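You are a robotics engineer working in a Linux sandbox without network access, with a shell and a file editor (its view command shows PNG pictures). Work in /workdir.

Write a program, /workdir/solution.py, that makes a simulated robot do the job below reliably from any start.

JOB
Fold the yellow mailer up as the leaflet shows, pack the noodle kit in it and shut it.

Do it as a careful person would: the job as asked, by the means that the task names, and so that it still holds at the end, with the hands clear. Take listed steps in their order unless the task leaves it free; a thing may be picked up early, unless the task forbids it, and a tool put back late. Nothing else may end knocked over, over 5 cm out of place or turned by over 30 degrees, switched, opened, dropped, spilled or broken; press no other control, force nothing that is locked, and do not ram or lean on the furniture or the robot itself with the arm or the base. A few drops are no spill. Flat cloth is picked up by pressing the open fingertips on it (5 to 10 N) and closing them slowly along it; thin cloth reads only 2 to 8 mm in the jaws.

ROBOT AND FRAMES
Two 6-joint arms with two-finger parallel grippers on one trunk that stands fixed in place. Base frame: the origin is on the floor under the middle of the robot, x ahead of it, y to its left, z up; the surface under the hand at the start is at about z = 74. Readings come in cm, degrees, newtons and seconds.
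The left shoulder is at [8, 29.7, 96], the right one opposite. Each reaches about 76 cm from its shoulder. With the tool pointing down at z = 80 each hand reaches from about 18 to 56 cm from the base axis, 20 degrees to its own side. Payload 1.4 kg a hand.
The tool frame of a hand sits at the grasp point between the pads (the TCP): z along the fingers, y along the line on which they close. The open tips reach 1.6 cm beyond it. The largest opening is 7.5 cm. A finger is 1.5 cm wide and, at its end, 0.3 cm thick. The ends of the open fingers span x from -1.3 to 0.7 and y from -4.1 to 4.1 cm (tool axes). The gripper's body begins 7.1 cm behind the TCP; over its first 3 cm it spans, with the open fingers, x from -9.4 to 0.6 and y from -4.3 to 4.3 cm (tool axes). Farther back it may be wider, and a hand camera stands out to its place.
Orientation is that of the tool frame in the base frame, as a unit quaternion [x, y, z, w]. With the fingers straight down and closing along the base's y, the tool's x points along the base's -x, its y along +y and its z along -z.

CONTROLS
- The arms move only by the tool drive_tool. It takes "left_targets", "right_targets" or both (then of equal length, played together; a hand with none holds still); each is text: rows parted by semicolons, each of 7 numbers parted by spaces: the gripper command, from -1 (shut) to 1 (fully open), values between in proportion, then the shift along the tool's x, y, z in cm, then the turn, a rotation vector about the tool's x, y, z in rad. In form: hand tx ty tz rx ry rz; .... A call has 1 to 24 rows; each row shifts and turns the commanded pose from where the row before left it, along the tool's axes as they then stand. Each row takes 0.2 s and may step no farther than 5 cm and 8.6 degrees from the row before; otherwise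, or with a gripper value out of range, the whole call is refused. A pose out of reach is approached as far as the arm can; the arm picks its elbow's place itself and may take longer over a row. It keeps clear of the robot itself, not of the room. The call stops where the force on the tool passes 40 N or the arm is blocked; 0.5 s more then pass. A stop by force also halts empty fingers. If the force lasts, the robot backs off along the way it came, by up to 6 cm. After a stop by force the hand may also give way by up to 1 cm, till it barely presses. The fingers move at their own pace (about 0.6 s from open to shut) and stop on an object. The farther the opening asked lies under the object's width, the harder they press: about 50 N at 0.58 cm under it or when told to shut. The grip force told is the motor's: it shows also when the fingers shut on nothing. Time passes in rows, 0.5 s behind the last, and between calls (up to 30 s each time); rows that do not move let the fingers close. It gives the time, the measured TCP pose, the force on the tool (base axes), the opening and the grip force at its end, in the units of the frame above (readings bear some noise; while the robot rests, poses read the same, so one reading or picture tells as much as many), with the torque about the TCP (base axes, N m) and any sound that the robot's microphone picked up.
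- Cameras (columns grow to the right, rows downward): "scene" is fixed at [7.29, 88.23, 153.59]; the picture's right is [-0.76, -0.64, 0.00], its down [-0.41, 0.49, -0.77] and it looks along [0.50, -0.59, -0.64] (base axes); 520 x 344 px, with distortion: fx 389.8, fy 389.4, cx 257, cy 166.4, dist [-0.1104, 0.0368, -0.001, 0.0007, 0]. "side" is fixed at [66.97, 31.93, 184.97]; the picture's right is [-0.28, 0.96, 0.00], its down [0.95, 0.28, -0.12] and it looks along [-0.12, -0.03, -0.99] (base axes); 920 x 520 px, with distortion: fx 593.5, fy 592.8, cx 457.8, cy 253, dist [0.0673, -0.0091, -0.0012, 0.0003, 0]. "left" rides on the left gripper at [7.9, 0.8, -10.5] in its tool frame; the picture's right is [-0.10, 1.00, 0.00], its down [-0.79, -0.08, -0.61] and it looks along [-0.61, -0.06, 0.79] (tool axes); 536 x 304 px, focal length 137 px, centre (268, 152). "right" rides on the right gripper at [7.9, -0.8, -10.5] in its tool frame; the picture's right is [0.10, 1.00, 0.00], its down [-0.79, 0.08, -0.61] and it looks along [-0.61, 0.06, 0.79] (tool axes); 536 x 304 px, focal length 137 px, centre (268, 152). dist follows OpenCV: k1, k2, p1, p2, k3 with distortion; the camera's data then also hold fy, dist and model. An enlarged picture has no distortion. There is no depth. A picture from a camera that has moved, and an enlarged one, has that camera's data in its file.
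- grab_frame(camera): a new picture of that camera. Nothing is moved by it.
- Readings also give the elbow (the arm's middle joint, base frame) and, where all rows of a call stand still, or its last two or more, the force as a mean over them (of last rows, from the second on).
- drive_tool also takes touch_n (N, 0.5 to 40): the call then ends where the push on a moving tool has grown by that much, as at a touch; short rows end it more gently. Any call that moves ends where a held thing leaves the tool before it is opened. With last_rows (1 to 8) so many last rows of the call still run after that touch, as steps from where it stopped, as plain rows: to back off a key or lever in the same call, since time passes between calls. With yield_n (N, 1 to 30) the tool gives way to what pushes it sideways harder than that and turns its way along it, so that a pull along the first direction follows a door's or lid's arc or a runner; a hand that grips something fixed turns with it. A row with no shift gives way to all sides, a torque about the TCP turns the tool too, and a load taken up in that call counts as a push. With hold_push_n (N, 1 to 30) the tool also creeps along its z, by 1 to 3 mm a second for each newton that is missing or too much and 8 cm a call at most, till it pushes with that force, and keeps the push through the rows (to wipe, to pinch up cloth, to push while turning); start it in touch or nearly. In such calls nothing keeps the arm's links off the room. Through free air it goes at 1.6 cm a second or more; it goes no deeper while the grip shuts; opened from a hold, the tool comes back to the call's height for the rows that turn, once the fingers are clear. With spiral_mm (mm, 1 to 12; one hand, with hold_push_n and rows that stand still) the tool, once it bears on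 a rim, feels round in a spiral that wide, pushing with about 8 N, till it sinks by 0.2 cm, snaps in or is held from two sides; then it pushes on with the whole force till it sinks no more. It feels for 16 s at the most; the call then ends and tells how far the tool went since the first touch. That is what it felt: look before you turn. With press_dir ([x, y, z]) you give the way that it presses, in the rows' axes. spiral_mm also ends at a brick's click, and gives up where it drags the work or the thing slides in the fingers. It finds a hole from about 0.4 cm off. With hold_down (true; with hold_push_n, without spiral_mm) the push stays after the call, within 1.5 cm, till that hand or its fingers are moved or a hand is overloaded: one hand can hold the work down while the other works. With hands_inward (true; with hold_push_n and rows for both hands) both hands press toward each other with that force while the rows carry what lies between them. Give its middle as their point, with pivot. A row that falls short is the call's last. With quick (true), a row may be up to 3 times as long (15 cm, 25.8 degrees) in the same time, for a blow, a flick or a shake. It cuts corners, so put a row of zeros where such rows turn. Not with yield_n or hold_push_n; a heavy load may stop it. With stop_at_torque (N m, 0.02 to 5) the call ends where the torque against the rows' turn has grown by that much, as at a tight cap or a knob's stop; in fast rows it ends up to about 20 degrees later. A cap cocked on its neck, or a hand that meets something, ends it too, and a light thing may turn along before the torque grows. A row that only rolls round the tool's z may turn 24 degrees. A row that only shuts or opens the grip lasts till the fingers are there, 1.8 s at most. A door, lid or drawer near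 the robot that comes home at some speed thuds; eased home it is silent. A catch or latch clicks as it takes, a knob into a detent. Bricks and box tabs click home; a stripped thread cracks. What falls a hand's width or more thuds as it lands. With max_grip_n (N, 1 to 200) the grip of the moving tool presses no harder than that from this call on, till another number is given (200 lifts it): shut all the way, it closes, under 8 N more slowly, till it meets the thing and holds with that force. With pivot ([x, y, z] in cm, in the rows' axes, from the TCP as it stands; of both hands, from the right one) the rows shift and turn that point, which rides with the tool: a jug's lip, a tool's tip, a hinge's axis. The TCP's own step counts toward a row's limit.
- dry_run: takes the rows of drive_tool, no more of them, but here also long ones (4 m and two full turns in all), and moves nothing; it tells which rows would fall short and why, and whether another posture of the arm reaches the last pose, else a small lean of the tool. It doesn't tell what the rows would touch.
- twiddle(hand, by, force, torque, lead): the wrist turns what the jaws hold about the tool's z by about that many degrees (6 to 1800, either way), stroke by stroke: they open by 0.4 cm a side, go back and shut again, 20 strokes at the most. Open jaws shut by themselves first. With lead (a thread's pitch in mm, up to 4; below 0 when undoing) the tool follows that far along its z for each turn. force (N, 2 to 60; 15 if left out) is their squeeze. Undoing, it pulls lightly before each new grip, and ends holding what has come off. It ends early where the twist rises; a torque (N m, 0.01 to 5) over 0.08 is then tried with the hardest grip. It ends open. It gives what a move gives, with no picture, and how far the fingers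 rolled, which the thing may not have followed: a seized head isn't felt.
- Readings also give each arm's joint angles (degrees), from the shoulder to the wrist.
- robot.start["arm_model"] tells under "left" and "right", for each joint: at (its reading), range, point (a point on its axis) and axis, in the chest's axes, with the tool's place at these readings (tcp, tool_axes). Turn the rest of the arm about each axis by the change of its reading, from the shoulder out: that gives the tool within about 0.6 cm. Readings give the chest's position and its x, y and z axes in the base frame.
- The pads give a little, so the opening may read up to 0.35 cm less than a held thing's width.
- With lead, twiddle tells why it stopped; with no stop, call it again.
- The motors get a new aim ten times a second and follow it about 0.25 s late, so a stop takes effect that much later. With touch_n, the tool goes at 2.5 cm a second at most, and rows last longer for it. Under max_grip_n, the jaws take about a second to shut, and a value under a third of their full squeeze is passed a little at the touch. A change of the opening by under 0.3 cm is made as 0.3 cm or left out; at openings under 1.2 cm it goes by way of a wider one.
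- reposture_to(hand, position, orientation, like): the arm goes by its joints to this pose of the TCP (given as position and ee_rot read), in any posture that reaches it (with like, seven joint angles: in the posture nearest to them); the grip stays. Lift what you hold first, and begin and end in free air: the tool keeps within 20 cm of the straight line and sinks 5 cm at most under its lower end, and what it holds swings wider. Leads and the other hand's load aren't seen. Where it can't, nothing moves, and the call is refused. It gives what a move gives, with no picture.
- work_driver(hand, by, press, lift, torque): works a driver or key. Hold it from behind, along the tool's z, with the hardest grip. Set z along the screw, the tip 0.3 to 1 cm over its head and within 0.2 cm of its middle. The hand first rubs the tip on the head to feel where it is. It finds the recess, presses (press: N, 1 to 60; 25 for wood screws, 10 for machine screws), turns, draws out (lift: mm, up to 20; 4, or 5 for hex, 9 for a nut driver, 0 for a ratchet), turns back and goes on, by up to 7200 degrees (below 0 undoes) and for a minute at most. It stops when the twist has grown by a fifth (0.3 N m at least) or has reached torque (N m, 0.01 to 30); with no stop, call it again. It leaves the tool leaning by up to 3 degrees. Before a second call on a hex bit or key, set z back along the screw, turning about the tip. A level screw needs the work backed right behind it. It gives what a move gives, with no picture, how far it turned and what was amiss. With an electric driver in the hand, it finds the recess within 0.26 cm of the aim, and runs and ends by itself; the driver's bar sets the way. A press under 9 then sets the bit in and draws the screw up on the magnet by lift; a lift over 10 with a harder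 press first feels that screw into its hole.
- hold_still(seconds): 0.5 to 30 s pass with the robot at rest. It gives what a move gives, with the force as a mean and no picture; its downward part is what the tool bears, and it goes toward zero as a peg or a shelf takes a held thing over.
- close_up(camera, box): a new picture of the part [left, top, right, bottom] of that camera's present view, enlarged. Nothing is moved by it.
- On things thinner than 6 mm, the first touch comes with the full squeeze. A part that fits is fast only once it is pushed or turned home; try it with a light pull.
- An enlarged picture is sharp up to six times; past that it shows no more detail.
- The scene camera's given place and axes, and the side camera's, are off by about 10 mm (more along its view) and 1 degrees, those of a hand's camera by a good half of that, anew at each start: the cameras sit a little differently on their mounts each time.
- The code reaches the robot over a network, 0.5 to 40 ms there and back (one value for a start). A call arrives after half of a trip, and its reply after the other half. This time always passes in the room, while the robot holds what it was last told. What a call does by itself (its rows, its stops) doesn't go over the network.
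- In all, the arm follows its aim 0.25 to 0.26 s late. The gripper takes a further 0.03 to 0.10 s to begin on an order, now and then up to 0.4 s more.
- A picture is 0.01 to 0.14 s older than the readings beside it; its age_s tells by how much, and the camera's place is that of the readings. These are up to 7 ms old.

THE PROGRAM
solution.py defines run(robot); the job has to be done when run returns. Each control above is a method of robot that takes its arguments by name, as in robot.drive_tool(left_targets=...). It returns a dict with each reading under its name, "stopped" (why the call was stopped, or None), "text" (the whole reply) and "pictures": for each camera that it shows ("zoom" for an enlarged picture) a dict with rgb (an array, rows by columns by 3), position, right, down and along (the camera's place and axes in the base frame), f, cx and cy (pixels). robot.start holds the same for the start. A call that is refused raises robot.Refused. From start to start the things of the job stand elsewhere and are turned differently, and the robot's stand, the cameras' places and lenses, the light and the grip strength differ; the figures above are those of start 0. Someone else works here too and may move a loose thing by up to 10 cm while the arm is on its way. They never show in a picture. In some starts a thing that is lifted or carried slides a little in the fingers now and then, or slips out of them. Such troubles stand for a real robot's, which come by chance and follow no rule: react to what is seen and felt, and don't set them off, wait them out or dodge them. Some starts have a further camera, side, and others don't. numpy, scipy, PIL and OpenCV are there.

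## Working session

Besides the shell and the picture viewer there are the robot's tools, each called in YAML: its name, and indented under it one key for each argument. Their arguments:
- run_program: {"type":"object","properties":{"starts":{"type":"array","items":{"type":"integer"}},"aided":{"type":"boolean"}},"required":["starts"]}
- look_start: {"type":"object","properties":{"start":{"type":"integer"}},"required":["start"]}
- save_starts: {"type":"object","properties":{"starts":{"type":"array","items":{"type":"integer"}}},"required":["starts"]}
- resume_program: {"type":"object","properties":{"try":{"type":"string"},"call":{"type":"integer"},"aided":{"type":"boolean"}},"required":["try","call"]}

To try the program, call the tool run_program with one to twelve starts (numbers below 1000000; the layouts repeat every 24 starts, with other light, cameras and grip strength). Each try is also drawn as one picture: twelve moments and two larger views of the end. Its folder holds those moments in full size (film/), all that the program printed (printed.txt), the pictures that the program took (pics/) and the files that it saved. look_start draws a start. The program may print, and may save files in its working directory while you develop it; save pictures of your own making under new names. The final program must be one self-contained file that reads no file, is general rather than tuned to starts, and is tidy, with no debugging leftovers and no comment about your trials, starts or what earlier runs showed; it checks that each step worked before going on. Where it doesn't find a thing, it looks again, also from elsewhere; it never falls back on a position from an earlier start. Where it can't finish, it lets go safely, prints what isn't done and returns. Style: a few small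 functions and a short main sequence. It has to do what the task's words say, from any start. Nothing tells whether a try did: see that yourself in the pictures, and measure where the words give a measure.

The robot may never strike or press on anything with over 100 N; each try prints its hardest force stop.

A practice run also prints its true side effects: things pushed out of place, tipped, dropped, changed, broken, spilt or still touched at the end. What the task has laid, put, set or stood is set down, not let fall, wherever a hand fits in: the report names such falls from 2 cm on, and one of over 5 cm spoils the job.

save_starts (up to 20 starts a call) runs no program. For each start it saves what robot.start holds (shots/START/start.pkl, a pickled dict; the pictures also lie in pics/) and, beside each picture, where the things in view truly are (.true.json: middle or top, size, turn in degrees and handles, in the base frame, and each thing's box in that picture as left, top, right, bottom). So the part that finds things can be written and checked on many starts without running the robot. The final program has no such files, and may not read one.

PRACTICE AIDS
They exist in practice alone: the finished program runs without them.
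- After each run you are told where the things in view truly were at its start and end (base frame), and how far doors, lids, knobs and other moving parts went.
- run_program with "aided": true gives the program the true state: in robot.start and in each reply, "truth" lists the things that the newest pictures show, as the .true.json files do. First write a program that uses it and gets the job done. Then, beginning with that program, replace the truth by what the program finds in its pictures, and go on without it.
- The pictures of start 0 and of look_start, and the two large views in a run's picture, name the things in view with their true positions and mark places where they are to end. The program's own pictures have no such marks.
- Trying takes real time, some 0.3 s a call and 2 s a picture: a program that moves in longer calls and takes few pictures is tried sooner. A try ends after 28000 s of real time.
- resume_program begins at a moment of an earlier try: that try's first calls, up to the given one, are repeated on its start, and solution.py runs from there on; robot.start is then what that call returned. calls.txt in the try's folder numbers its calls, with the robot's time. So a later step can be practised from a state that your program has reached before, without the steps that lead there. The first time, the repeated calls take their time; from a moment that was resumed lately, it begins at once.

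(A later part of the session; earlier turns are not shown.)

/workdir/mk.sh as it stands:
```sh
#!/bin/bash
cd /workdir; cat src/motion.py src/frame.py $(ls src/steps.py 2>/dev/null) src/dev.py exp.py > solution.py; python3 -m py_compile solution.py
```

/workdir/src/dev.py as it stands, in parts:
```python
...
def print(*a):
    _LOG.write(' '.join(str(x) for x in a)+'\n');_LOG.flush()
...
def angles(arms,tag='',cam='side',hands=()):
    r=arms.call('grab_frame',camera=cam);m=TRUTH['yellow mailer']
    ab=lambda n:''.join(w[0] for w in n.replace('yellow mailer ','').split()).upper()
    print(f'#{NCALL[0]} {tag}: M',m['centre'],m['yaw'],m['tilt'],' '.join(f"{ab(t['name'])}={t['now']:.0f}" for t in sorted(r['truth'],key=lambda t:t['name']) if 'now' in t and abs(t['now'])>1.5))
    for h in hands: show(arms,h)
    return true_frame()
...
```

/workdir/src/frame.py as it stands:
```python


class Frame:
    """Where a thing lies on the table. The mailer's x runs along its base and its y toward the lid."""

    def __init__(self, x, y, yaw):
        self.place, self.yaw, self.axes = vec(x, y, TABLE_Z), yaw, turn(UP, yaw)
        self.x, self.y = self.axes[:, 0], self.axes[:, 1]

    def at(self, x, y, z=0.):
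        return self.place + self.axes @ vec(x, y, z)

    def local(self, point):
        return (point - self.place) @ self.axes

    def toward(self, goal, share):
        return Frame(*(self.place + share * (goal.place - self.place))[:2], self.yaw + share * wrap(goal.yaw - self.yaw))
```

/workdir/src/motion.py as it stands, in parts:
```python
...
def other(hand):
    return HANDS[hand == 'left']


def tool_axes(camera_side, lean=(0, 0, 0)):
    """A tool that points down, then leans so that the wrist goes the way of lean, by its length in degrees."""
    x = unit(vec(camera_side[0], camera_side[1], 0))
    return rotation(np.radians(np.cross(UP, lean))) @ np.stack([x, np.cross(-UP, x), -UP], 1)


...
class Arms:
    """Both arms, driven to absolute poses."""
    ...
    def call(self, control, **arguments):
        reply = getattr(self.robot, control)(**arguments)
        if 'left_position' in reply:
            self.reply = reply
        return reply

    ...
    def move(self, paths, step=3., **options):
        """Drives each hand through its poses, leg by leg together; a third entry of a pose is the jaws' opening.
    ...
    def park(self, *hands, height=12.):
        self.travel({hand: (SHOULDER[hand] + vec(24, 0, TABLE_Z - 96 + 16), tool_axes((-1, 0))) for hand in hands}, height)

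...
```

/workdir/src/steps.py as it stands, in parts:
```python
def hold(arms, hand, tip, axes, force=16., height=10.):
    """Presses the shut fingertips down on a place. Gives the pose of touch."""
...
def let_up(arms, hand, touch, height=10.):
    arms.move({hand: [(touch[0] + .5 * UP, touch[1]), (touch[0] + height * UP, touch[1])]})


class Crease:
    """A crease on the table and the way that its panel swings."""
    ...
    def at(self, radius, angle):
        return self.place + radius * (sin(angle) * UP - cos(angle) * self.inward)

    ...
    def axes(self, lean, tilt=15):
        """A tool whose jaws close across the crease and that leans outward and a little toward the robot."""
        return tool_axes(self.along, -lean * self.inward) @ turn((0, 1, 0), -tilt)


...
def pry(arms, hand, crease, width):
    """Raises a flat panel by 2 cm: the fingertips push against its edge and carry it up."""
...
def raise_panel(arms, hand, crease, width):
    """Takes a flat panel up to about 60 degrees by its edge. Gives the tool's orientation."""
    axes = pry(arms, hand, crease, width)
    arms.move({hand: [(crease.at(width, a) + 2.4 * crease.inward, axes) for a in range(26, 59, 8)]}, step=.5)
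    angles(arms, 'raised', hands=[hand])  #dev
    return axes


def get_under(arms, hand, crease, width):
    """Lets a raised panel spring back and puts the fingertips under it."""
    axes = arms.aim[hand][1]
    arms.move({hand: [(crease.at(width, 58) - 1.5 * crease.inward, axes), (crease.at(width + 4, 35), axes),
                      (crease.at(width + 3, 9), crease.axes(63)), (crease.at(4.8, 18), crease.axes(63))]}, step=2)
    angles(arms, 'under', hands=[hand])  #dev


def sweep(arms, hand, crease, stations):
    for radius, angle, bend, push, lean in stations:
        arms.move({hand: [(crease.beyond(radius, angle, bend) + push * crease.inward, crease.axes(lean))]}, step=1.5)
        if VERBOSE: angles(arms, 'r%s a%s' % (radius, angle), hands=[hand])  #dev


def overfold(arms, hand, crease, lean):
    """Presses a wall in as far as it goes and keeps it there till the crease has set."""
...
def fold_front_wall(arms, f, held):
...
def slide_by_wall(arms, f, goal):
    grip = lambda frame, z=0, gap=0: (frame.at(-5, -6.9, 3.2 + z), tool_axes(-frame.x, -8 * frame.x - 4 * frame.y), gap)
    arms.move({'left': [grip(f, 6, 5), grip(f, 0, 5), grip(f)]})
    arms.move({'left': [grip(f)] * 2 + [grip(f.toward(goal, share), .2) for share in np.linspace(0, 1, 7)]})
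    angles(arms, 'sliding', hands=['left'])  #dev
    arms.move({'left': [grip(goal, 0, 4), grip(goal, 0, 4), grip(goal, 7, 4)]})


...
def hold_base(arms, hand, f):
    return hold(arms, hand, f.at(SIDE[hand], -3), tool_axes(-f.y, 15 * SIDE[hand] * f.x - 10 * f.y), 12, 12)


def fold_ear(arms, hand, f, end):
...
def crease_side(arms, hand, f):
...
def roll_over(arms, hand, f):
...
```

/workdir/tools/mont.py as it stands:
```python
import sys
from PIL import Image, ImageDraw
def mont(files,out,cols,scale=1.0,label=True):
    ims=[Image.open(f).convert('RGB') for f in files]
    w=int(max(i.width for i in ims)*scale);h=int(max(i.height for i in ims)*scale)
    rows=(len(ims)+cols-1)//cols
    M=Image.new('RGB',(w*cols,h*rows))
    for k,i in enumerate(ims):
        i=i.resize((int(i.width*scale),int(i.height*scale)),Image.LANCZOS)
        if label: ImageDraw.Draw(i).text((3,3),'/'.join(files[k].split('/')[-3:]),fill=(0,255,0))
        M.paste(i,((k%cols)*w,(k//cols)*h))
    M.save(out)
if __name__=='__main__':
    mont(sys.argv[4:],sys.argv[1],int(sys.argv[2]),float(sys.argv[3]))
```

```bash
cd /workdir; cat src/steps.py; cat src/dev.py; cat exp.py; cat tools/last.sh; cat tools/crop.py
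```

```text
def hold(arms, hand, tip, axes, force=16., height=10.):
    """Presses the shut fingertips down on a place. Gives the pose of touch."""
    arms.gap[hand] = 0
    arms.travel({hand: (tip + 2 * UP, axes)}, height)
    touch = arms.feel_down({hand: (tip + UP, axes)})[hand]
    arms.move({hand: [loaded(hand, touch, -force * UP)]}, step=1)
    return touch


def let_up(arms, hand, touch, height=10.):
    arms.move({hand: [(touch[0] + .5 * UP, touch[1]), (touch[0] + height * UP, touch[1])]})


class Crease:
    """A crease on the table and the way that its panel swings."""

    def __init__(self, place, inward):
        self.place, self.inward = place, inward
        self.along = np.cross(UP, inward)
        self.along *= -np.sign(self.along[0])

    def at(self, radius, angle):
        return self.place + radius * (sin(angle) * UP - cos(angle) * self.inward)

    def beyond(self, radius, angle, bend):
        """A place on the panel that follows the wall, which is bent against the wall."""
        return self.at(min(radius, WALL), angle) + self.at(max(0, radius - WALL), angle + bend) - self.place

    def axes(self, lean, tilt=15):
        """A tool whose jaws close across the crease and that leans outward and a little toward the robot."""
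        return tool_axes(self.along, -lean * self.inward) @ turn((0, 1, 0), -tilt)


WALL = 6.2


PRIES = [(0, 3, -3, 3.2), (0, 8, 0, 3.6), (0, -3, -7, 3.2), (15, 10, -2, 3.6), (0, 3, 2, 4.2)]


def pry(arms, hand, crease, width):
    """Raises a flat panel by 2 cm: the fingertips push against its edge and carry it up."""
    along, inward = crease.along, crease.inward
    for twist, tilt, lean, push in PRIES:
        axes = tool_axes(along * cos(twist) + inward * sin(twist), tilt * along - lean * inward)
        outside = crease.at(width + 1.8, 0)
        arms.gap[hand] = 0
        arms.travel({hand: (outside + 2 * UP, axes)}, 4)
        crease.place[2] = outside[2] = arms.feel_down({hand: (outside + UP, axes)})[hand][0][2]
        arc = lambda heights: [(crease.at(width, np.degrees(np.arcsin(h / width))) + push * inward, axes) for h in heights]
        arms.move({hand: [(outside - .6 * UP, axes)] + arc([-.6])}, step=.7)
        show(arms, hand, 'pre')  #dev
        arms.move({hand: arc(np.r_[np.arange(-.4, 1.1, .18), 1.4, 2])})
        angles(arms, 'pried', hands=[hand])  #dev
        tip = arms.pose(hand)[0]
        if (arms.aim[hand][0] - tip) @ inward > 1:
            crease.place += (tip - crease.at(np.sqrt(width ** 2 - 4), 0)) @ inward * inward
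            return axes
    raise Trouble('a flat panel would not come up')


def raise_panel(arms, hand, crease, width):
    """Takes a flat panel up to about 60 degrees by its edge. Gives the tool's orientation."""
    axes = pry(arms, hand, crease, width)
    arms.move({hand: [(crease.at(width, a) + 2.4 * crease.inward, axes) for a in range(26, 59, 8)]}, step=.5)
    angles(arms, 'raised', hands=[hand])  #dev
    return axes


def get_under(arms, hand, crease, width):
    """Lets a raised panel spring back and puts the fingertips under it."""
    axes = arms.aim[hand][1]
    arms.move({hand: [(crease.at(width, 58) - 1.5 * crease.inward, axes), (crease.at(width + 4, 35), axes),
                      (crease.at(width + 3, 9), crease.axes(63)), (crease.at(4.8, 18), crease.axes(63))]}, step=2)
    angles(arms, 'under', hands=[hand])  #dev


def sweep(arms, hand, crease, stations):
    for radius, angle, bend, push, lean in stations:
        arms.move({hand: [(crease.beyond(radius, angle, bend) + push * crease.inward, crease.axes(lean))]}, step=1.5)
        if VERBOSE: angles(arms, 'r%s a%s' % (radius, angle), hands=[hand])  #dev


def overfold(arms, hand, crease, lean):
    """Presses a wall in as far as it goes and keeps it there till the crease has set."""
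    for angle in range(124, 170, 4):
        arms.move({hand: [(crease.at(4.7, angle), crease.axes(lean))]})
        if arms.force(hand) @ unit(crease.at(1, 53) - crease.place) > 7:
            break
    arms.call('hold_still', seconds=7)
    angles(arms, 'over %d' % angle, hands=[hand])  #dev


def fold_back_wall(arms, f):
    touch = hold(arms, 'right', f.at(3, -3.2), tool_axes(-f.x, -47 * f.y), 16)
    crease = Crease(f.at(0, 6.6), -f.y)
    pry(arms, 'left', crease, 24.7)
    sweep(arms, 'left', crease, [(24.7, 5, 10, 1.8, 10), (24.7, 7, 18, 1.6, 35), (24.7, 9, 30, 1.5, 62), (22, 10, 32, 0, 68),
                                 (18, 14, 32, 0, 70), (12, 24, 30, 0, 72), (6, 48, 0, 0, 72), (4.7, 70, 0, 0, 70),
                                 (4.7, 90, 0, 0, 65), (4.7, 120, 0, 0, 35)])
    overfold(arms, 'left', crease, 20)
    arms.move({'left': [(crease.at(4.7, a), crease.axes(min(65, 170 - a))) for a in range(130, 69, -20)]
               + [(crease.at(16, 35), crease.axes(60))]}, step=1.5)
    angles(arms, 'free', hands=['left'])  #dev
    return touch


def fold_front_wall(arms, f, held):
    over, down = tool_axes(-f.x, -45 * f.x), tool_axes(-f.x, -25 * f.x)
    arms.move({'left': [(f.at(-5, 22, 28), over), (f.at(-5, -1, 28), over), (f.at(-5, -1, 10), down)]}, step=4)
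    touch = hold(arms, 'left', f.at(-2.5, 0), down, 14, 2)
    let_up(arms, 'right', held, 6)
    angles(arms, 'handed over', hands=HANDS)  #dev
    crease = Crease(f.at(3, -6.6), f.y)
    raise_panel(arms, 'right', crease, 6.2)
    get_under(arms, 'right', crease, 6.2)
    sweep(arms, 'right', crease, [(4.7, 45, 0, 0, 62), (4.7, 85, 0, 0, 55), (4.7, 115, 0, 0, 45)])
    overfold(arms, 'right', crease, 40)
    arms.move({'right': [(crease.at(4.7, a), crease.axes(40)) for a in range(130, 69, -20)]
               + [(crease.at(12, 40), crease.axes(30))]}, step=1.5)
    angles(arms, 'free', hands=['right'])  #dev
    arms.park('right')
    let_up(arms, 'left', touch, 9)


def slide_by_wall(arms, f, goal):
    grip = lambda frame, z=0, gap=0: (frame.at(-5, -6.9, 3.2 + z), tool_axes(-frame.x, -8 * frame.x - 4 * frame.y), gap)
    arms.move({'left': [grip(f, 6, 5), grip(f, 0, 5), grip(f)]})
    arms.move({'left': [grip(f)] * 2 + [grip(f.toward(goal, share), .2) for share in np.linspace(0, 1, 7)]})
    angles(arms, 'sliding', hands=['left'])  #dev
    arms.move({'left': [grip(goal, 0, 4), grip(goal, 0, 4), grip(goal, 7, 4)]})


SIDE = {'left': -1, 'right': 1}


def hold_base(arms, hand, f):
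    return hold(arms, hand, f.at(SIDE[hand], -3), tool_axes(-f.y, 15 * SIDE[hand] * f.x - 10 * f.y), 12, 12)


def fold_ear(arms, hand, f, end):
    side = SIDE[hand]
    at = lambda r, a, z=3.3, lean=44: (f.at(side * (10.3 + r * cos(a)), end * (6.9 - r * sin(a)), z),
                                       tool_axes(-side * f.x - .25 * f.y, lean * side * f.x - 5 * f.y))
    arms.gap[hand] = 0
    arms.travel({hand: at(11, -18, 4)}, 9)
    arms.move({hand: [at(5.6, -35)] + [at(4.2, a) for a in range(-20, 101, 20)] + [at(4.2, 120, 3, 40), at(4.2, 142, 2.4, 36)]}, step=1.5)
    arms.call('hold_still', seconds=5)
    angles(arms, 'ear', hands=[hand])  #dev
    arms.move({hand: [at(4.2, 120, 3, 40), at(4.5, 100), at(5, 70), at(7, 40), at(11, 30, 5)]}, step=2)


def crease_side(arms, hand, f):
    out = SIDE[hand] * f.x
    top = Crease(f.at(17 * SIDE[hand], -3), -out)
    axes = raise_panel(arms, hand, top, 6.2)
    arms.move({hand: [(top.at(r, a) + push * top.inward, axes) for r, a, push in ((6.1, 68, 2.3), (5.9, 78, 2), (5.6, 90, 1))]}, step=.5)
    for r, a, lean in INNER:
        arms.move({hand: [(top.at(r, a), top.axes(lean, 5))]}, step=.7)
        angles(arms, 'a%d' % a, hands=[hand])  #dev
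    arms.call('hold_still', seconds=6)
    arms.move({hand: [(top.at(4.6, a), top.axes(15, 5)) for a in (150, 120, 90, 60)]}, step=1.5)
    angles(arms, 'creased', hands=[hand])  #dev
    root = Crease(f.at(10.6 * SIDE[hand], -3), -out)
    raise_panel(arms, hand, root, 6.6)
    get_under(arms, hand, root, 6.6)


INNER = ((4.9, 110, 0), (4.5, 128, 5), (4.3, 145, 10), (4.3, 166, 12))


def roll_over(arms, hand, f):
    out = SIDE[hand] * f.x
    root = Crease(f.at(10.6 * SIDE[hand], -3), -out)
    sweep(arms, hand, root, [(4.4, 50, 0, 0, 64), (4.4, 75, 0, 0, 64)])
    fork = lambda dx, z, gap, lean: (root.place + dx * out + z * UP + gap / 2 * (sin(lean) * UP - cos(lean) * out), root.axes(lean), gap)
    for st in [(1.5, 4.2, 5.3, 64), (1, 4.2, 5, 48), (1, 4.2, 4.2, 28), (1, 4, 3.7, 10), (.9, 3.4, 3, 0), (.7, 2.7, 2.1, 0), (.5, 2.2, 1.2, 0),
               (0, 2, 0, 0), (0, 2, 0, 0), (0, 1.3, 0, 0), (1, 1.3, 3, 0), (1, 1.3, 3, 0), (1, 9, 3, 0)]:
        ok = arms.move({hand: [fork(*st)]}, step=1, max_grip_n=15)
        angles(arms, str(st), hands=[hand], cam='scene')  #dev
        if not ok or arms.force(hand)[2] > 25: break
np.set_printoptions(precision=2,suppress=True,linewidth=200)
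import pickle
_LOG=open('log.txt','w')
def print(*a):
    _LOG.write(' '.join(str(x) for x in a)+'\n');_LOG.flush()
VERBOSE=False;TRUTH={};NCALL=[0]
_call=Arms.call
def _note(r):
    for t in r.get('truth',[]) or []: TRUTH[t['name'].replace('yellow mailer ','')]=t
def _dcall(self,control,**k):
    r=_call(self,control,**k);NCALL[0]+=1;_note(r)
    extra=[l for l in r['text'].split('\n') if not l.startswith(('stops so','stopped in','time','left_','right_','chest','left joints','right joints'))]
    if control not in('grab_frame','close_up') and (extra or r['stopped']): print('  !#%d'%NCALL[0],r['stopped'] or '',*extra)
    return r
Arms.call=_dcall
def true_frame():
    m=TRUTH['yellow mailer'];return Frame(m['centre'][0],m['centre'][1],m['yaw'])
def angles(arms,tag='',cam='side',hands=()):
    r=arms.call('grab_frame',camera=cam);m=TRUTH['yellow mailer']
    ab=lambda n:''.join(w[0] for w in n.replace('yellow mailer ','').split()).upper()
    print(f'#{NCALL[0]} {tag}: M',m['centre'],m['yaw'],m['tilt'],' '.join(f"{ab(t['name'])}={t['now']:.0f}" for t in sorted(r['truth'],key=lambda t:t['name']) if 'now' in t and abs(t['now'])>1.5))
    for h in hands: show(arms,h)
    return true_frame()
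def show(arms,h,tag=''):
    f=true_frame();p=arms.pose(h)[0]
    print('     ',tag,h[0],'tip',f.local(p),'aim',f.local(arms.aim[h][0]),'F',f.axes.T@arms.force(h),'w',arms.width(h))
_move=Arms.move
def _dmove(self,paths,*a,**k):
    for h,p in paths.items():
        s=[slack(h,x) for x in p];i=int(np.argmin(s))
        if s[i]<4: print('  !slack',h,i,round(s[i]),np.degrees(joints(h,p[i])).round())
    return _move(self,paths,*a,**k)
Arms.move=_dmove
def run(robot):
    global VERBOSE
    arms=Arms(robot);f=angles(arms,'start');arms.park("left")
    held=fold_back_wall(arms,f);f=angles(arms,'back')
    fold_front_wall(arms,f,held);f=angles(arms,'front')
    slide_by_wall(arms,f,Frame(41,2,-90));f=angles(arms,'slid')
    arms.park('left')
    for hand in ('right','left'):
        touch=hold_base(arms,other(hand),f)
        for end in (-1,1): fold_ear(arms,hand,f,end)
        if hand=='left': break
        arms.park(hand)
        let_up(arms,other(hand),touch);arms.park(other(hand))
    arms.park(hand);f=angles(arms,'ears')
    crease_side(arms,hand,f);f=angles(arms,'creased')
    roll_over(arms,hand,f)
    angles(arms,'end');arms.call('grab_frame',camera='scene')
#!/bin/bash
# usage: last.sh cols scale
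cd /workdir; D=$(ls -d runs/* | tail -1); echo $D; cat $(find $D -name log.txt) | cut -c1-${W:-190}; tail -5 $D/printed.txt
rm -f v/a.png; python3 tools/mont.py 2>/dev/null v/a.png ${1:-4} ${2:-.8} $(ls $D/pics/*.png | grep -v 000_ | grep "${G:-png}")
import sys,glob
from PIL import Image
# crop.py first last [l t size] : last run's scene pictures
D=sorted(glob.glob('/workdir/runs/*'))[-1]
fs=[f for f in sorted(glob.glob(D+'/pics/*scene.png')) if '000_' not in f]
a,b=int(sys.argv[1]),int(sys.argv[2]);fs=fs[a:b or None]
l,t,s=map(int,sys.argv[3:6]) if len(sys.argv)>3 else (235,90,160)
S=330;W=Image.new('RGB',(4*S,((len(fs)+3)//4)*S))
for i,f in enumerate(fs):
    W.paste(Image.open(f).crop((l,t,l+s,t+s)).resize((S,S),Image.LANCZOS).point(lambda v:min(255,int(255*(v/255)**.6))),(i%4*S,i//4*S))
W.save('/workdir/v/b.png')
```

```bash
cd /workdir; ls runs/048_start10 runs/048_start10/film; cat runs/048_start10/log.txt | head -60; ls runs/048_start10/pics | head -40
```

```text
runs/048_start10:
calls.txt
film
film.png
log.txt
pics
printed.txt
solution.py

runs/048_start10/film:
00_49s.png
01_62s.png
02_67s.png
03_78s.png
04_84s.png
05_106s.png
06_112s.png
07_126s.png
08_134s.png
09_152s.png
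10_160s.png
11_169s.png
#1 start: M [39.8, 0.1, 74.1] -10.0 0 
      pre l tip [ 0.05 30.99 -0.17] aim [-0.06 27.88 -0.84] F [0.64 9.05 5.4 ] w 0.0
#19 pried: M [39.9, 0.0, 74.1] -10.0 0 L=5 TF=3
       l tip [-0.29 30.89  2.  ] aim [-0.12 28.1   1.76] F [0.24 7.86 0.7 ] w 0.0
#37 over 144: M [39.9, -0.2, 74.1] -9.0 0 BW=140 LBE=-5 L=6 RBE=-5 TF=3
       l tip [-0.04  3.26  2.79] aim [-0.1   2.67  2.53] F [-0.52  4.57  7.5 ] w 0.0
#39 free: M [39.9, -0.2, 74.1] -9.0 0 BW=84 L=16
       l tip [ 0.16 19.42  9.15] aim [ 0.19 19.57  8.94] F [ 0.11 -0.69 -0.2 ] w 0.0
#40 back: M [39.9, -0.2, 74.1] -9.0 0 BW=84 L=16
#48 handed over: M [41.0, 0.7, 74.1] -17.0 0 L=120 TF=100
       l tip [-3.88 -1.58  0.61] aim [-5.51 -0.71 -0.8 ] F [-2.39 -0.73 23.8 ] w 0.0
       r tip [ 2.38 -3.97  6.67] aim [ 2.4  -3.74  6.8 ] F [-0.01  0.73 -0.3 ] w 0.0
      pre r tip [  3.51 -12.28  -0.18] aim [  3.51 -10.24  -0.68] F [-0.58 -5.3   5.4 ] w 0.0
#58 pried: M [41.0, 0.8, 74.1] -17.0 0 L=120 TF=100
       r tip [  3.51 -10.32   1.89] aim [  3.5  -10.04   1.92] F [ 0.93  0.39 -0.4 ] w 0.0
      pre r tip [  3.6  -13.13  -0.03] aim [ 3.49 -9.94 -0.51] F [ 0.94 -7.87  8.2 ] w 0.0
#67 pried: M [41.0, 0.8, 74.1] -17.0 0 L=120 TF=100
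       r tip [ 3.63 -9.91  2.13] aim [ 3.45 -9.64  2.09] F [ 0.78  0.87 -1.5 ] w 0.0
      pre r tip [  3.56 -12.04  -0.24] aim [  3.54 -10.34  -0.8 ] F [ 0.93 -4.74  3.3 ] w 0.0
#78 pried: M [41.0, 0.8, 74.1] -17.0 0 L=120 TF=100
       r tip [  3.73 -10.42   1.84] aim [  3.5  -10.04   1.8 ] F [-0.51 -0.05 -0.9 ] w 0.0
      pre r tip [  3.76 -13.33   0.06] aim [ 3.49 -9.94 -0.46] F [ 1.05 -7.52  7.  ] w 0.0
#87 pried: M [41.0, 0.8, 74.1] -17.0 0 L=120 TF=100
       r tip [  3.52 -10.21   2.29] aim [ 3.45 -9.64  2.14] F [ 0.34  0.94 -0.8 ] w 0.0
      pre r tip [  3.48 -11.96  -0.16] aim [ 3.4  -9.35 -0.7 ] F [ 0.42 -5.83  5.3 ] w 0.0
#98 pried: M [41.0, 0.8, 74.1] -17.0 0 L=120 TF=100
       r tip [ 3.38 -9.69  1.8 ] aim [ 3.36 -9.05  1.9 ] F [-0.11 -0.66 -1.3 ] w 0.0
062_side.json
062_side.png
063_side.json
063_side.png
085_side.json
085_side.png
106_side.json
106_side.png
108_side.json
108_side.png
109_side.json
109_side.png
119_side.json
119_side.png
130_side.json
130_side.png
141_side.json
141_side.png
153_side.json
153_side.png
163_side.json
163_side.png
176_side.json
176_side.png
```

View /workdir/runs/048_start10/film.png

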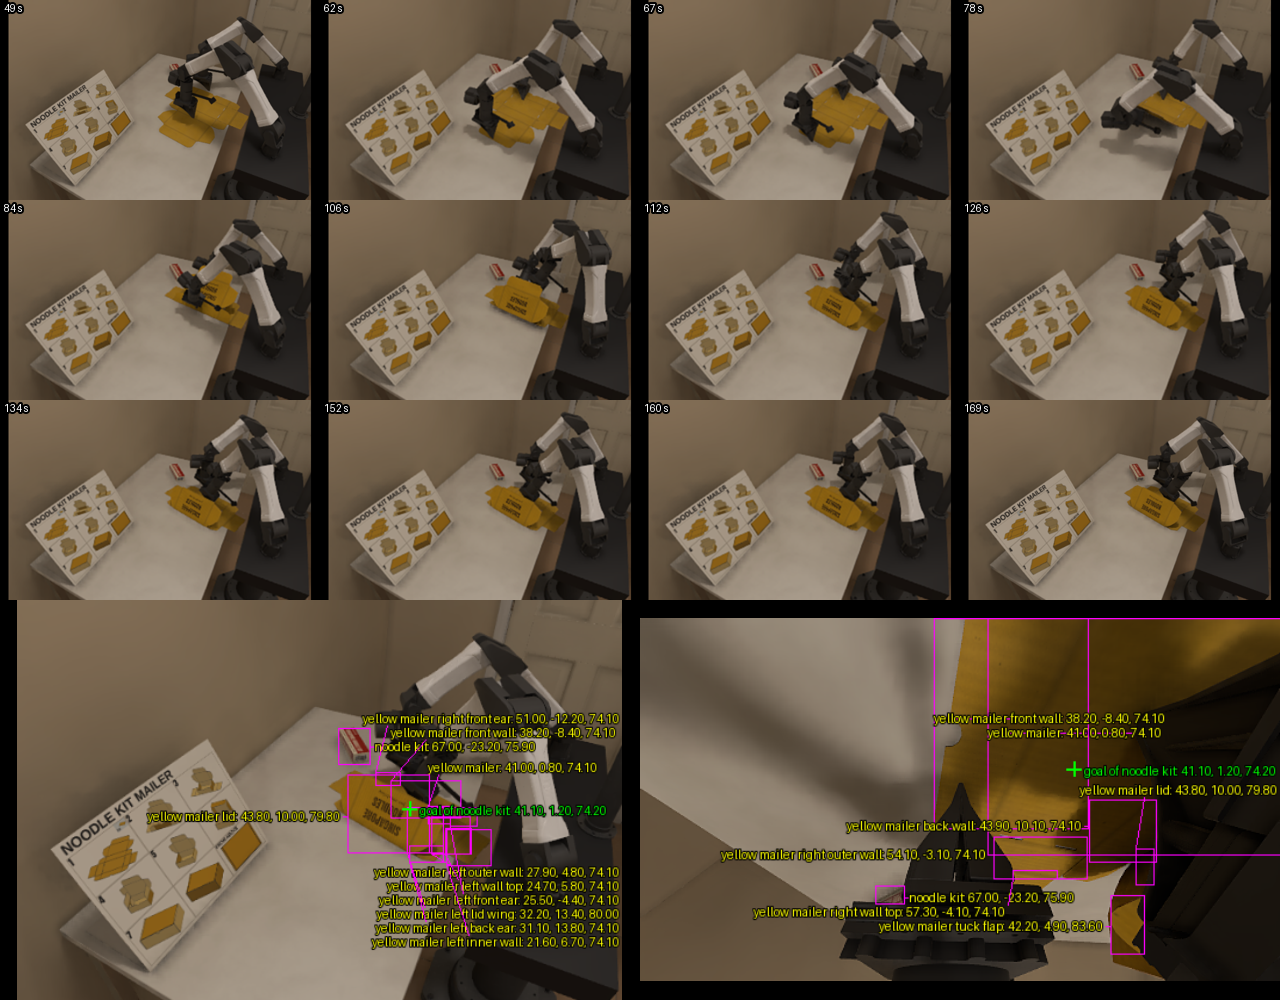

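```bash
cd /workdir; cat runs/*/log.txt runs/*/printed.txt 2>/dev/null | grep -o '[A-Z]\+=-[0-9]\+' | sort | uniq -c | sort -t= -k2 -n | head -30; python3 - <<'E'
import json
d=json.load(open('shots/10/pics/000_scene.true.json'))
for t in (d if isinstance(d,list) else d.get('things',d)): print(t)
E
```

```text
      1 LIW=-98
      1 TF=-98
      1 LIW=-89
      1 LIW=-86
      1 LIW=-73
      1 TF=-66
      1 TF=-59
      1 TF=-56
      3 TF=-54
      2 LIW=-48
      1 LBE=-24
      1 RBE=-24
      1 LWT=-16
      1 LFE=-14
      1 LWT=-14
      1 RFE=-14
      1 LWT=-13
      1 LBE=-12
      1 RBE=-12
      3 LFE=-12
      3 RFE=-12
      1 LBE=-11
      2 LFE=-11
      2 LWT=-11
      2 RFE=-11
      8 RBE=-11
      1 LFE=-10
      1 RBE=-10
      1 RFE=-10
      2 LBE=-10
{'name': 'yellow mailer', 'centre': [37.1, 2.7, 74.1], 'size': [21.1, 13.2, 0.2], 'yaw': -106.0, 'tilt': 0, 'foot_top_z': [74.0, 74.2], 'box': [307, 165, 377, 216]}
{'name': 'noodle kit', 'centre': [67.0, -23.2, 75.9], 'size': [17.0, 5.6, 3.8], 'yaw': 130.0, 'tilt': 0, 'foot_top_z': [74.0, 77.8], 'box': [276, 110, 303, 141]}
{'name': 'yellow mailer inside', 'top': [37.5, 2.6, 74.2], 'size': [17.2, 10.6], 'yaw': -106.0}
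{'name': 'yellow mailer right inner wall', 'centre': [31.6, -16.9, 74.1], 'handles': [[30.9, -19.1, 74.1]], 'moves': 'turns', 'axis': [-0.96, 0.27, 0.0], 'pivot': [32.4, -13.9, 74.1], 'now': 0.0, 'shut_open': [90.0, 0.0], 'box': [355, 151, 394, 173]}
{'name': 'yellow mailer right wall top', 'centre': [32.5, -13.7, 74.1], 'moves': 'turns', 'axis': [-0.96, 0.27, 0.0], 'pivot': [32.5, -13.4, 74.1], 'now': 0.0, 'shut_open': [90.0, 0.0], 'box': [354, 158, 387, 173]}
{'name': 'yellow mailer right back ear', 'centre': [42.7, -12.7, 74.1], 'handles': [[41.6, -14.9, 74.1]], 'moves': 'turns', 'axis': [-0.96, 0.27, 0.0], 'pivot': [43.7, -9.9, 74.1], 'now': 0.0, 'shut_open': [90.0, 0.0], 'box': [329, 153, 351, 166]}
{'name': 'yellow mailer right outer wall', 'centre': [33.4, -10.5, 74.1], 'moves': 'turns', 'axis': [-0.96, 0.27, 0.0], 'pivot': [34.2, -7.5, 74.1], 'now': 0.0, 'shut_open': [90.0, 0.0], 'box': [344, 158, 387, 182]}
{'name': 'yellow mailer left front ear', 'centre': [31.5, 18.1, 74.1], 'handles': [[32.5, 20.3, 74.1]], 'moves': 'turns', 'axis': [0.96, -0.27, 0.0], 'pivot': [30.5, 15.3, 74.1], 'now': -0.0, 'shut_open': [90.0, 0.0], 'box': [333, 216, 361, 235]}
{'name': 'yellow mailer front wall', 'centre': [27.8, 5.3, 74.1], 'moves': 'turns', 'axis': [0.27, 0.96, 0.0], 'pivot': [30.7, 4.5, 74.1], 'now': 0.0, 'shut_open': [90.0, 0.0], 'box': [343, 182, 394, 226]}
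{'name': 'yellow mailer left outer wall', 'centre': [40.8, 15.9, 74.1], 'moves': 'turns', 'axis': [0.96, -0.27, 0.0], 'pivot': [40.0, 12.9, 74.1], 'now': 0.0, 'shut_open': [90.0, 0.0], 'box': [293, 195, 343, 228]}
{'name': 'yellow mailer left wall top', 'centre': [41.7, 19.1, 74.1], 'moves': 'turns', 'axis': [0.96, -0.27, 0.0], 'pivot': [41.6, 18.8, 74.1], 'now': 0.0, 'shut_open': [90.0, 0.0], 'box': [293, 206, 329, 228]}
{'name': 'yellow mailer right lid wing', 'centre': [52.6, -14.3, 74.1], 'handles': [[53.4, -16.8, 74.1]], 'moves': 'turns', 'axis': [-0.96, 0.27, 0.0], 'pivot': [52.9, -11.9, 74.1], 'now': 0.0, 'shut_open': [90.0, 0.0], 'box': [299, 142, 328, 159]}
{'name': 'yellow mailer left inner wall', 'centre': [42.6, 22.3, 74.1], 'handles': [[43.2, 24.4, 74.1]], 'moves': 'turns', 'axis': [0.96, -0.27, 0.0], 'pivot': [41.8, 19.3, 74.1], 'now': 0.0, 'shut_open': [90.0, 0.0], 'box': [281, 207, 329, 240]}
{'name': 'yellow mailer right front ear', 'centre': [24.3, -7.5, 74.1], 'handles': [[24.0, -10.0, 74.1]], 'moves': 'turns', 'axis': [-0.96, 0.27, 0.0], 'pivot': [24.9, -4.6, 74.1], 'now': -0.0, 'shut_open': [90.0, 0.0], 'box': [378, 174, 399, 190]}
{'name': 'yellow mailer left back ear', 'centre': [49.9, 12.9, 74.1], 'handles': [[50.2, 15.4, 74.1]], 'moves': 'turns', 'axis': [0.96, -0.27, 0.0], 'pivot': [49.3, 10.0, 74.1], 'now': 0.0, 'shut_open': [90.0, 0.0], 'box': [283, 187, 307, 204]}
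{'name': 'yellow mailer back wall', 'centre': [46.4, 0.1, 74.1], 'moves': 'turns', 'axis': [-0.27, -0.96, 0.0], 'pivot': [43.4, 0.9, 74.1], 'now': -0.0, 'shut_open': [90.0, 0.0], 'box': [292, 158, 343, 195]}
```

```bash
cd /workdir; ls; ls tools v | head -60; cat runs/048_start10/printed.txt | tail -30; sed -n 50,110p runs/048_start10/calls.txt | cut -c1-100
```

```text
__pycache__
exp.py
mk.sh
pics
runs
shots
solution.py
src
start0
t.py
tools
v
tools:
crop.py
exp_side.py
geo.py
kin.py
last.sh
lay.py
lib0.py
lib1.py
mont.py
rect.py
top.py

v:
b.png
c.png
d.png
e.png
rect.png
Traceback (most recent call last):
  File "solution.py", line 445, in run
    fold_front_wall(arms,f,held);f=angles(arms,'front')
    ~~~~~~~~~~~~~~~^^^^^^^^^^^^^
  File "solution.py", line 341, in fold_front_wall
    raise_panel(arms, 'right', crease, 6.2)
    ~~~~~~~~~~~^^^^^^^^^^^^^^^^^^^^^^^^^^^^
  File "solution.py", line 290, in raise_panel
    axes = pry(arms, hand, crease, width)
  File "solution.py", line 285, in pry
    raise Trouble('a flat panel would not come up')
<run_path>.Trouble: a flat panel would not come up
50 47.3 s grab_frame
51 48.9 s drive_tool
52 48.9 s grab_frame
53 49.0 s grab_frame
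54 51.9 s drive_tool
55 54.9 s drive_tool
56 55.6 s drive_tool
57 56.3 s drive_tool
58 57.1 s drive_tool
59 57.8 s drive_tool
60 59.1 s drive_tool
61 61.7 s drive_tool
62 62.4 s drive_tool
63 63.1 s drive_tool
64 63.9 s drive_tool
65 64.6 s drive_tool
66 65.3 s drive_tool
67 66.0 s drive_tool
68 66.8 s drive_tool
69 69.2 s drive_tool
70 71.9 s drive_tool
71 72.0 s grab_frame
72 73.1 s drive_tool
73 74.5 s drive_tool
74 76.0 s drive_tool
75 76.9 s drive_tool
76 78.0 s drive_tool
77 79.4 s drive_tool
78 80.7 s drive_tool
79 81.6 s drive_tool
80 82.5 s drive_tool
81 84.1 s drive_tool
82 85.2 s drive_tool
83 85.9 s drive_tool
84 86.7 s drive_tool
85 87.4 s drive_tool
86 88.1 s drive_tool
87 88.8 s drive_tool
88 96.4 s hold_still
89 96.4 s grab_frame
90 100.8 s drive_tool
91 100.8 s grab_frame
92 100.8 s grab_frame
93 105.6 s drive_tool
94 107.3 s drive_tool
95 108.0 s drive_tool
96 108.8 s drive_tool
97 109.5 s drive_tool
98 110.6 s drive_tool
99 112.0 s drive_tool
100 112.0 s grab_frame
101 114.5 s drive_tool
102 115.3 s drive_tool
103 116.0 s drive_tool
104 116.7 s drive_tool
105 117.5 s drive_tool
106 118.2 s drive_tool
107 118.9 s drive_tool
108 121.2 s drive_tool
109 124.0 s drive_tool
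110 124.0 s grab_frame
```

```bash
cd /workdir; python3 - <<'E'
s=open('src/steps.py').read()
a=s.index('def fold_back_wall'); b=s.index('def slide_by_wall')
new='''def fold_front_wall(arms, f):
    touch = hold(arms, 'left', f.at(-2.5, 1), tool_axes(-f.x, -20 * f.x + 10 * f.y), 14)
    crease = Crease(f.at(3, -6.6), f.y)
    raise_panel(arms, 'right', crease, 6.2)
    get_under(arms, 'right', crease, 6.2)
    sweep(arms, 'right', crease, [(4.7, 45, 0, 0, 62), (4.7, 85, 0, 0, 55), (4.7, 115, 0, 0, 45)])
    overfold(arms, 'right', crease, 40)
    arms.move({'right': [(crease.at(4.7, a), crease.axes(40)) for a in range(130, 69, -20)]
               + [(crease.at(12, 50), crease.axes(30))]}, step=1.5)
    angles(arms, 'free', hands=['right'])  #dev
    let_up(arms, 'left', touch, 6)


def fold_back_wall(arms, f):
    arms.park('left', height=6)
    touch = hold(arms, 'right', f.at(2, -2.5), tool_axes(-f.x, -8 * f.y), 18)
    crease = Crease(f.at(0, 6.6), -f.y)
    pry(arms, 'left', crease, 24.7)
    sweep(arms, 'left', crease, [(24.7, 5, 10, 1.8, 10), (24.7, 7, 18, 1.6, 35), (24.7, 9, 30, 1.5, 62), (22, 10, 32, 0, 68),
                                 (18, 14, 32, 0, 70), (12, 24, 30, 0, 72), (6, 48, 0, 0, 72), (4.7, 70, 0, 0, 70),
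                                 (4.7, 90, 0, 0, 65), (4.7, 120, 0, 0, 50)])
    overfold(arms, 'left', crease, 42)
    arms.move({'left': [(crease.at(4.7, a), crease.axes(min(70, 175 - a))) for a in range(130, 69, -20)]
               + [(crease.at(18, 25), crease.axes(65))]}, step=1.5)
    angles(arms, 'free', hands=['left'])  #dev
    let_up(arms, 'right', touch, 10)
    arms.park('right')
    over = tool_axes(-f.x, -45 * f.x)
    arms.move({'left': [(f.at(-5, 27, 14), crease.axes(30)), (f.at(-5, 24, 28), over), (f.at(-5, -7, 28), over)]}, step=4)


'''
s=s[:a]+new+s[b:]
open('src/steps.py','w').write(s)
E
cat > exp.py <<'E'
def run(robot):
    global VERBOSE
    arms=Arms(robot);f=angles(arms,'start');arms.park("left","right")
    fold_front_wall(arms,f);f=angles(arms,'front')
    VERBOSE=True
    fold_back_wall(arms,f);f=angles(arms,'back')
    VERBOSE=False
    slide_by_wall(arms,f,Frame(41,2,-90));f=angles(arms,'slid')
    arms.park('left')
    for hand in ('right','left'):
        touch=hold_base(arms,other(hand),f)
        for end in (-1,1): fold_ear(arms,hand,f,end)
        if hand=='left': break
        arms.park(hand)
        let_up(arms,other(hand),touch);arms.park(other(hand))
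    arms.park(hand);f=angles(arms,'ears')
    crease_side(arms,hand,f);f=angles(arms,'creased')
    roll_over(arms,hand,f)
    angles(arms,'end');arms.call('grab_frame',camera='scene')
E
./mk.sh
```

```text
(no output)
```

resume_program:
  try: "runs/016_start10"
  call: 52
  aided: true

```text
start 10: the program crashed; ended at 191 s after 119 calls; force stops 0; side effects: kit flap is still touched; picture: runs/049_start10/film.png
truly, at the start (base frame, cm): yellow mailer middle [37.1, 2.7, 74.1], turned -106.0 degrees; noodle kit middle [67.0, -23.2, 75.9], turned 130.0 degrees; yellow mailer inside top [37.5, 2.6, 74.2], turned -106.0 degrees; yellow mailer right inner wall middle [31.6, -16.9, 74.1], turned to 0.0 degrees (shut 90.0, open 0.0); yellow mailer right wall top middle [32.5, -13.7, 74.1], turned to 0.0 degrees (shut 90.0, open 0.0); yellow mailer right back ear middle [42.7, -12.7, 74.1], turned to 0.0 degrees (shut 90.0, open 0.0); yellow mailer right outer wall middle [33.4, -10.5, 74.1], turned to 0.0 degrees (shut 90.0, open 0.0); yellow mailer left front ear middle [31.5, 18.1, 74.1], turned to -0.0 degrees (shut 90.0, open 0.0); yellow mailer front wall middle [27.8, 5.3, 74.1], turned to 0.0 degrees (shut 90.0, open 0.0); yellow mailer left outer wall middle [40.8, 15.9, 74.1], turned to 0.0 degrees (shut 90.0, open 0.0); yellow mailer left wall top middle [41.7, 19.1, 74.1], turned to 0.0 degrees (shut 90.0, open 0.0); yellow mailer right lid wing middle [52.6, -14.3, 74.1], turned to 0.0 degrees (shut 90.0, open 0.0); yellow mailer left inner wall middle [42.6, 22.3, 74.1], turned to 0.0 degrees (shut 90.0, open 0.0); yellow mailer right front ear middle [24.3, -7.5, 74.1], turned to -0.0 degrees (shut 90.0, open 0.0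); yellow mailer left back ear middle [49.9, 12.9, 74.1], turned to 0.0 degrees (shut 90.0, open 0.0); yellow mailer back wall middle [46.4, 0.1, 74.1], turned to -0.0 degrees (shut 90.0, open 0.0)
truly, at the end (base frame, cm): yellow mailer middle [54.5, -23.3, 74.9], turned 15.0 degrees; noodle kit middle [77.0, -33.1, 75.9], turned 104.0 degrees; yellow mailer inside top [54.4, -22.9, 74.9], turned 15.0 degrees; yellow mailer left lid wing middle [38.2, -8.9, 79.9], turned to 0.4 degrees (shut 90.0, open 0.0); yellow mailer tuck flap middle [47.8, 2.0, 83.9], turned to 7.8 degrees (shut 90.0, open 0.0); yellow mailer lid middle [49.9, -6.0, 79.8], turned to -5.2 degrees (shut 90.0, open 0.0); yellow mailer left inner wall middle [34.9, -28.5, 74.9], turned to -0.0 degrees (shut 90.0, open 0.0); yellow mailer left back ear middle [39.3, -17.9, 75.6], turned to 0.2 degrees (shut 90.0, open 0.0); yellow mailer left wall top middle [38.1, -27.6, 74.9], turned to 0.3 degrees (shut 90.0, open 0.0); yellow mailer left outer wall middle [41.3, -26.8, 74.9], turned to 0.1 degrees (shut 90.0, open 0.0); yellow mailer back wall middle [52.2, -14.3, 75.6], turned to 35.9 degrees (shut 90.0, open 0.0); yellow mailer left front ear middle [44.1, -35.8, 76.1], turned to 0.0 degrees (shut 90.0, open 0.0); yellow mailer right lid wing middle [61.6, -2.7, 79.8], turned to -1.3 degrees (shut 90.0, open 0.0); yellow mailer right back ear middle [65.1, -11.1, 75.6], turned to 0.2 degrees (shut 90.0, open 0.0); yellow mailer front wall middle [57.0, -32.5, 76.2], turned to 3.6 degrees (shut 90.0, open 0.0); yellow mailer right outer wall middle [67.8, -19.8, 74.9], turned to 0.1 degrees (shut 90.0, open 0.0)
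truly, parts that move: yellow mailer right inner wall turns from 90 (shut) to 0 (open) degrees: 0 at the start, 0 to 0 on the way, -0 at the end; yellow mailer right wall top turns from 90 (shut) to 0 (open) degrees: 0 at the start, 0 to 0 on the way, -0 at the end; yellow mailer right back ear turns from 90 (shut) to 0 (open) degrees: 0 at the start, 0 to 0.3 on the way, 0.2 at the end; yellow mailer right outer wall turns from 90 (shut) to 0 (open) degrees: 0 at the start, 0 to 0.2 on the way, 0.1 at the end; yellow mailer left front ear turns from 90 (shut) to 0 (open) degrees: -0 at the start, -0 to 0.1 on the way, 0 at the end; yellow mailer front wall turns from 90 (shut) to 0 (open) degrees: 0 at the start, 0 to 17.2 on the way, 3.6 at the end; yellow mailer left outer wall turns from 90 (shut) to 0 (open) degrees: 0 at the start, 0 to 0.1 on the way, 0.1 at the end; yellow mailer left wall top turns from 90 (shut) to 0 (open) degrees: 0 at the start, 0 to 0.4 on the way, 0.3 at the end
Traceback (most recent call last):
  File "solution.py", line 450, in run
    touch=hold_base(arms,other(hand),f)
  File "solution.py", line 363, in hold_base
    return hold(arms, hand, f.at(SIDE[hand], -3), tool_axes(-f.y, 15 * SIDE[hand] * f.x - 10 * f.y), 12, 12)
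  File "solution.py", line 232, in hold
    touch = arms.feel_down({hand: (tip + UP, axes)})[hand]
            ~~~~~~~~~~~~~~^^^^^^^^^^^^^^^^^^^^^^^^^^
  File "solution.py", line 208, in feel_down
    raise Trouble('there was nothing to touch under the hand')
<run_path>.Trouble: there was nothing to touch under the hand
```

```bash
cd /workdir; G=scene tools/last.sh 4 .6
```

```text
runs/049_start10
#1 start: M [39.8, 0.1, 74.1] -10.0 0 
      pre r tip [  2.68 -11.79  -0.14] aim [ 3.   -9.57 -0.68] F [-1.19 -7.62  1.5 ] w 0.0
#16 pried: M [39.8, 0.1, 74.1] -10.0 0 FW=17
       r tip [  2.76 -11.47   1.84] aim [ 3.   -9.27  1.92] F [-0.5  -4.66 -2.7 ] w 0.0
#18 raised: M [39.8, 0.1, 74.1] -10.0 0 FW=3
       r tip [ 3.2  -6.63  5.48] aim [ 3.   -6.49  5.18] F [-1.89 -1.96 -1.  ] w 0.0
#20 under: M [39.8, 0.1, 74.1] -10.0 0 FW=3
       r tip [  2.83 -10.12   1.64] aim [  3.   -10.17   1.41] F [-0.2  -1.15  0.4 ] w 0.0
#37 over 168: M [39.8, 0.1, 74.1] -10.0 0 FW=4
       r tip [ 2.99 -1.06  1.26] aim [ 3.   -1.01  0.9 ] F [-0.28 -1.88  3.8 ] w 0.0
#39 free: M [39.8, 0.1, 74.1] -10.0 0 FW=4
       r tip [  2.91 -13.18   9.25] aim [  3.   -13.32   9.12] F [ 0.72  0.53 -0.7 ] w 0.0
#41 front: M [39.8, 0.1, 74.1] -10.0 0 FW=4
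      pre l tip [ 0.12 30.98 -0.15] aim [-0.   28.09 -0.76] F [ 0.76 10.09  2.6 ] w 0.0
#60 pried: M [39.8, -0.1, 74.1] -10.0 0 FW=4 L=5 TF=4
       l tip [-0.01 30.91  2.13] aim [-0.03 28.22  1.84] F [-0.11  6.99 -0.2 ] w 0.0
#62 r24.7 a5: M [39.8, -0.1, 74.1] -10.0 0 BW=3 FW=4 L=9 TF=5
       l tip [ 0.13 30.75  4.97] aim [-0.03 28.54  5.17] F [1.68 6.59 0.3 ] w 0.0
#64 r24.7 a7: M [39.8, -0.1, 74.1] -10.0 0 FW=4 L=20 TF=13
       l tip [-0.13 29.84  7.48] aim [-0.03 27.62  8.42] F [-2.7   7.24  2.3 ] w 0.0
#66 r24.7 a9: M [39.8, -0.1, 74.1] -10.0 0 BW=18 FW=4 L=19 TF=13
       l tip [-0.17 25.45 12.26] aim [-0.03 25.3  12.46] F [-0.9   1.06  0.7 ] w 0.0
#68 r22 a10: M [39.8, -0.1, 74.1] -10.0 0 BW=19 FW=4 L=18 TF=11
       l tip [-0.08 24.26 11.31] aim [-0.03 24.14 11.49] F [-0.97 -0.27 -0.4 ] w 0.0
#70 r18 a14: M [39.8, -0.1, 74.1] -10.0 0 BW=22 FW=4 L=18 TF=8
       l tip [-0.29 20.59  9.3 ] aim [-0.03 20.51  9.83] F [ 0.01  2.24 -1.7 ] w 0.0
#72 r12 a24: M [39.8, -0.1, 74.1] -10.0 0 BW=29 FW=4 L=16 TF=8
       l tip [-0.07 15.61  6.74] aim [-0.03 15.37  7.06] F [ 1.06  2.62 -1.6 ] w 0.0
#74 r6 a48: M [39.8, -0.2, 74.1] -10.0 0 BW=41 FW=4 L=6 TF=8
       l tip [ 0.15 10.73  4.12] aim [-0.05 10.41  4.3 ] F [0.47 2.52 0.1 ] w 0.0
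#76 r4.7 a70: M [39.8, -0.2, 74.1] -10.0 0 BW=60 FW=4 L=5 TF=8
       l tip [0.12 8.43 3.94] aim [-0.05  8.    4.26] F [ 0.95  3.82 -1.6 ] w 0.0
#78 r4.7 a90: M [39.8, -0.2, 74.1] -10.0 0 BW=86 FW=4 L=5 TF=8
       l tip [0.22 6.77 4.32] aim [-0.05  6.39  4.54] F [ 0.12  3.37 -1.1 ] w 0.0
#80 r4.7 a120: M [39.8, -0.2, 74.1] -10.0 0 BW=112 FW=4 L=-13 RLW=-7
       l tip [0.58 5.13 3.48] aim [-0.05  4.04  3.91] F [-0.74  8.81  3.1 ] w 0.0
#83 over 124: M [39.7, -0.2, 74.1] -10.0 0 BW=112 FW=4 L=-12 RLW=-7
       l tip [0.72 4.98 3.32] aim [0.05 3.78 3.74] F [1.58 8.3  2.3 ] w 0.0
#85 free: M [39.7, -0.2, 74.1] -10.0 0 BW=55 FW=4 L=-4 TF=8
       l tip [ 0.06 22.62  7.67] aim [ 0.05 22.72  7.45] F [-1.14 -1.62  0.7 ] w 0.0
#89 back: M [39.7, -0.2, 74.1] -10.0 0 BW=55 FW=4 L=-4 TF=8
#92 sliding: M [39.7, -0.2, 74.1] -10.0 0 BW=55 FW=4 L=-4 TF=8
       l tip [-6.92  6.    3.36] aim [-6.77  6.12  3.4 ] F [ 1.61 -1.65 -0.7 ] w 0.0
#94 slid: M [39.7, -0.2, 74.1] -10.0 0 BW=55 FW=4 L=-4 TF=8
  !slack left 5 -9 [ -48.   42.   95.   37.  -17. -127.]
  !#96  left hand out of reach, approached as far as the arm can: row 14 (row 14: joint 6 at its end (1 is at the shoulder); short by 3.1 cm and 3.0 degrees)
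  !slack left 0 -9 [ -48.   44.   95.   35.  -17. -127.]
  !#98  left hand out of reach, approached as far as the arm can: row 2 (row 2: joint 6 at its end (1 is at the shoulder); short by 1.4 cm and 2.0 degrees)
  !slack left 0 -9 [ -48.   44.   96.   35.  -17. -127.]
  !#100  left hand out of reach, approached as far as the arm can: row 1 (row 1: joint 6 at its end (1 is at the shoulder); short by 1.4 cm and 2.0 degrees)
  !slack left 0 -9 [ -48.   44.   96.   34.  -17. -127.]
  !#102  left hand out of reach, approached as far as the arm can: row 1 (row 1: joint 6 at its end (1 is at the shoulder); short by 1.2 cm and 2.0 degrees)
  !slack left 0 -9 [ -48.   45.   96.   34.  -17. -127.]
  !#104  left hand out of reach, approached as far as the arm can: row 1 (row 1: joint 6 at its end (1 is at the shoulder); short by 1.9 cm and 2.0 degrees)
  !slack left 0 -9 [ -48.   45.   96.   33.  -17. -127.]
  !#106  left hand out of reach, approached as far as the arm can: row 1 (row 1: joint 6 at its end (1 is at the shoulder); short by 1.8 cm and 3.0 degrees)
  !slack left 0 -9 [ -48.   46.   96.   33.  -17. -127.]
  !#108  left hand out of reach, approached as far as the arm can: row 1 (row 1: joint 6 at its end (1 is at the shoulder); short by 1.7 cm and 2.0 degrees)
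  !slack left 0 -9 [ -48.   46.   96.   32.  -17. -127.]
  !#110  left hand out of reach, approached as far as the arm can: row 1 (row 1: joint 6 at its end (1 is at the shoulder); short by 1.9 cm and 3.0 degrees)
  !slack left 0 -9 [ -48.   46.   96.   32.  -17. -127.]
  !#112  left hand out of reach, approached as far as the arm can: row 1 (row 1: joint 6 at its end (1 is at the shoulder); short by 1.8 cm and 3.0 degrees)
  !slack left 0 -9 [ -48.   47.   96.   31.  -17. -127.]
  !#114  left hand out of reach, approached as far as the arm can: row 1 (row 1: joint 6 at its end (1 is at the shoulder); short by 1.9 cm and 3.0 degrees)
  !slack left 0 -9 [ -48.   47.   96.   31.  -17. -127.]
  !#116  left hand out of reach, approached as far as the arm can: row 1 (row 1: joint 6 at its end (1 is at the shoulder); short by 2.0 cm and 3.0 degrees)
  !slack left 0 -9 [ -48.   48.   96.   30.  -17. -127.]
  !#118  left hand out of reach, approached as far as the arm can: row 1 (row 1: joint 6 at its end (1 is at the shoulder); short by 1.8 cm and 3.0 degrees)
    touch = arms.feel_down({hand: (tip + UP, axes)})[hand]
            ~~~~~~~~~~~~~~^^^^^^^^^^^^^^^^^^^^^^^^^^
  File "solution.py", line 208, in feel_down
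    raise Trouble('there was nothing to touch under the hand')
<run_path>.Trouble: there was nothing to touch under the hand
```

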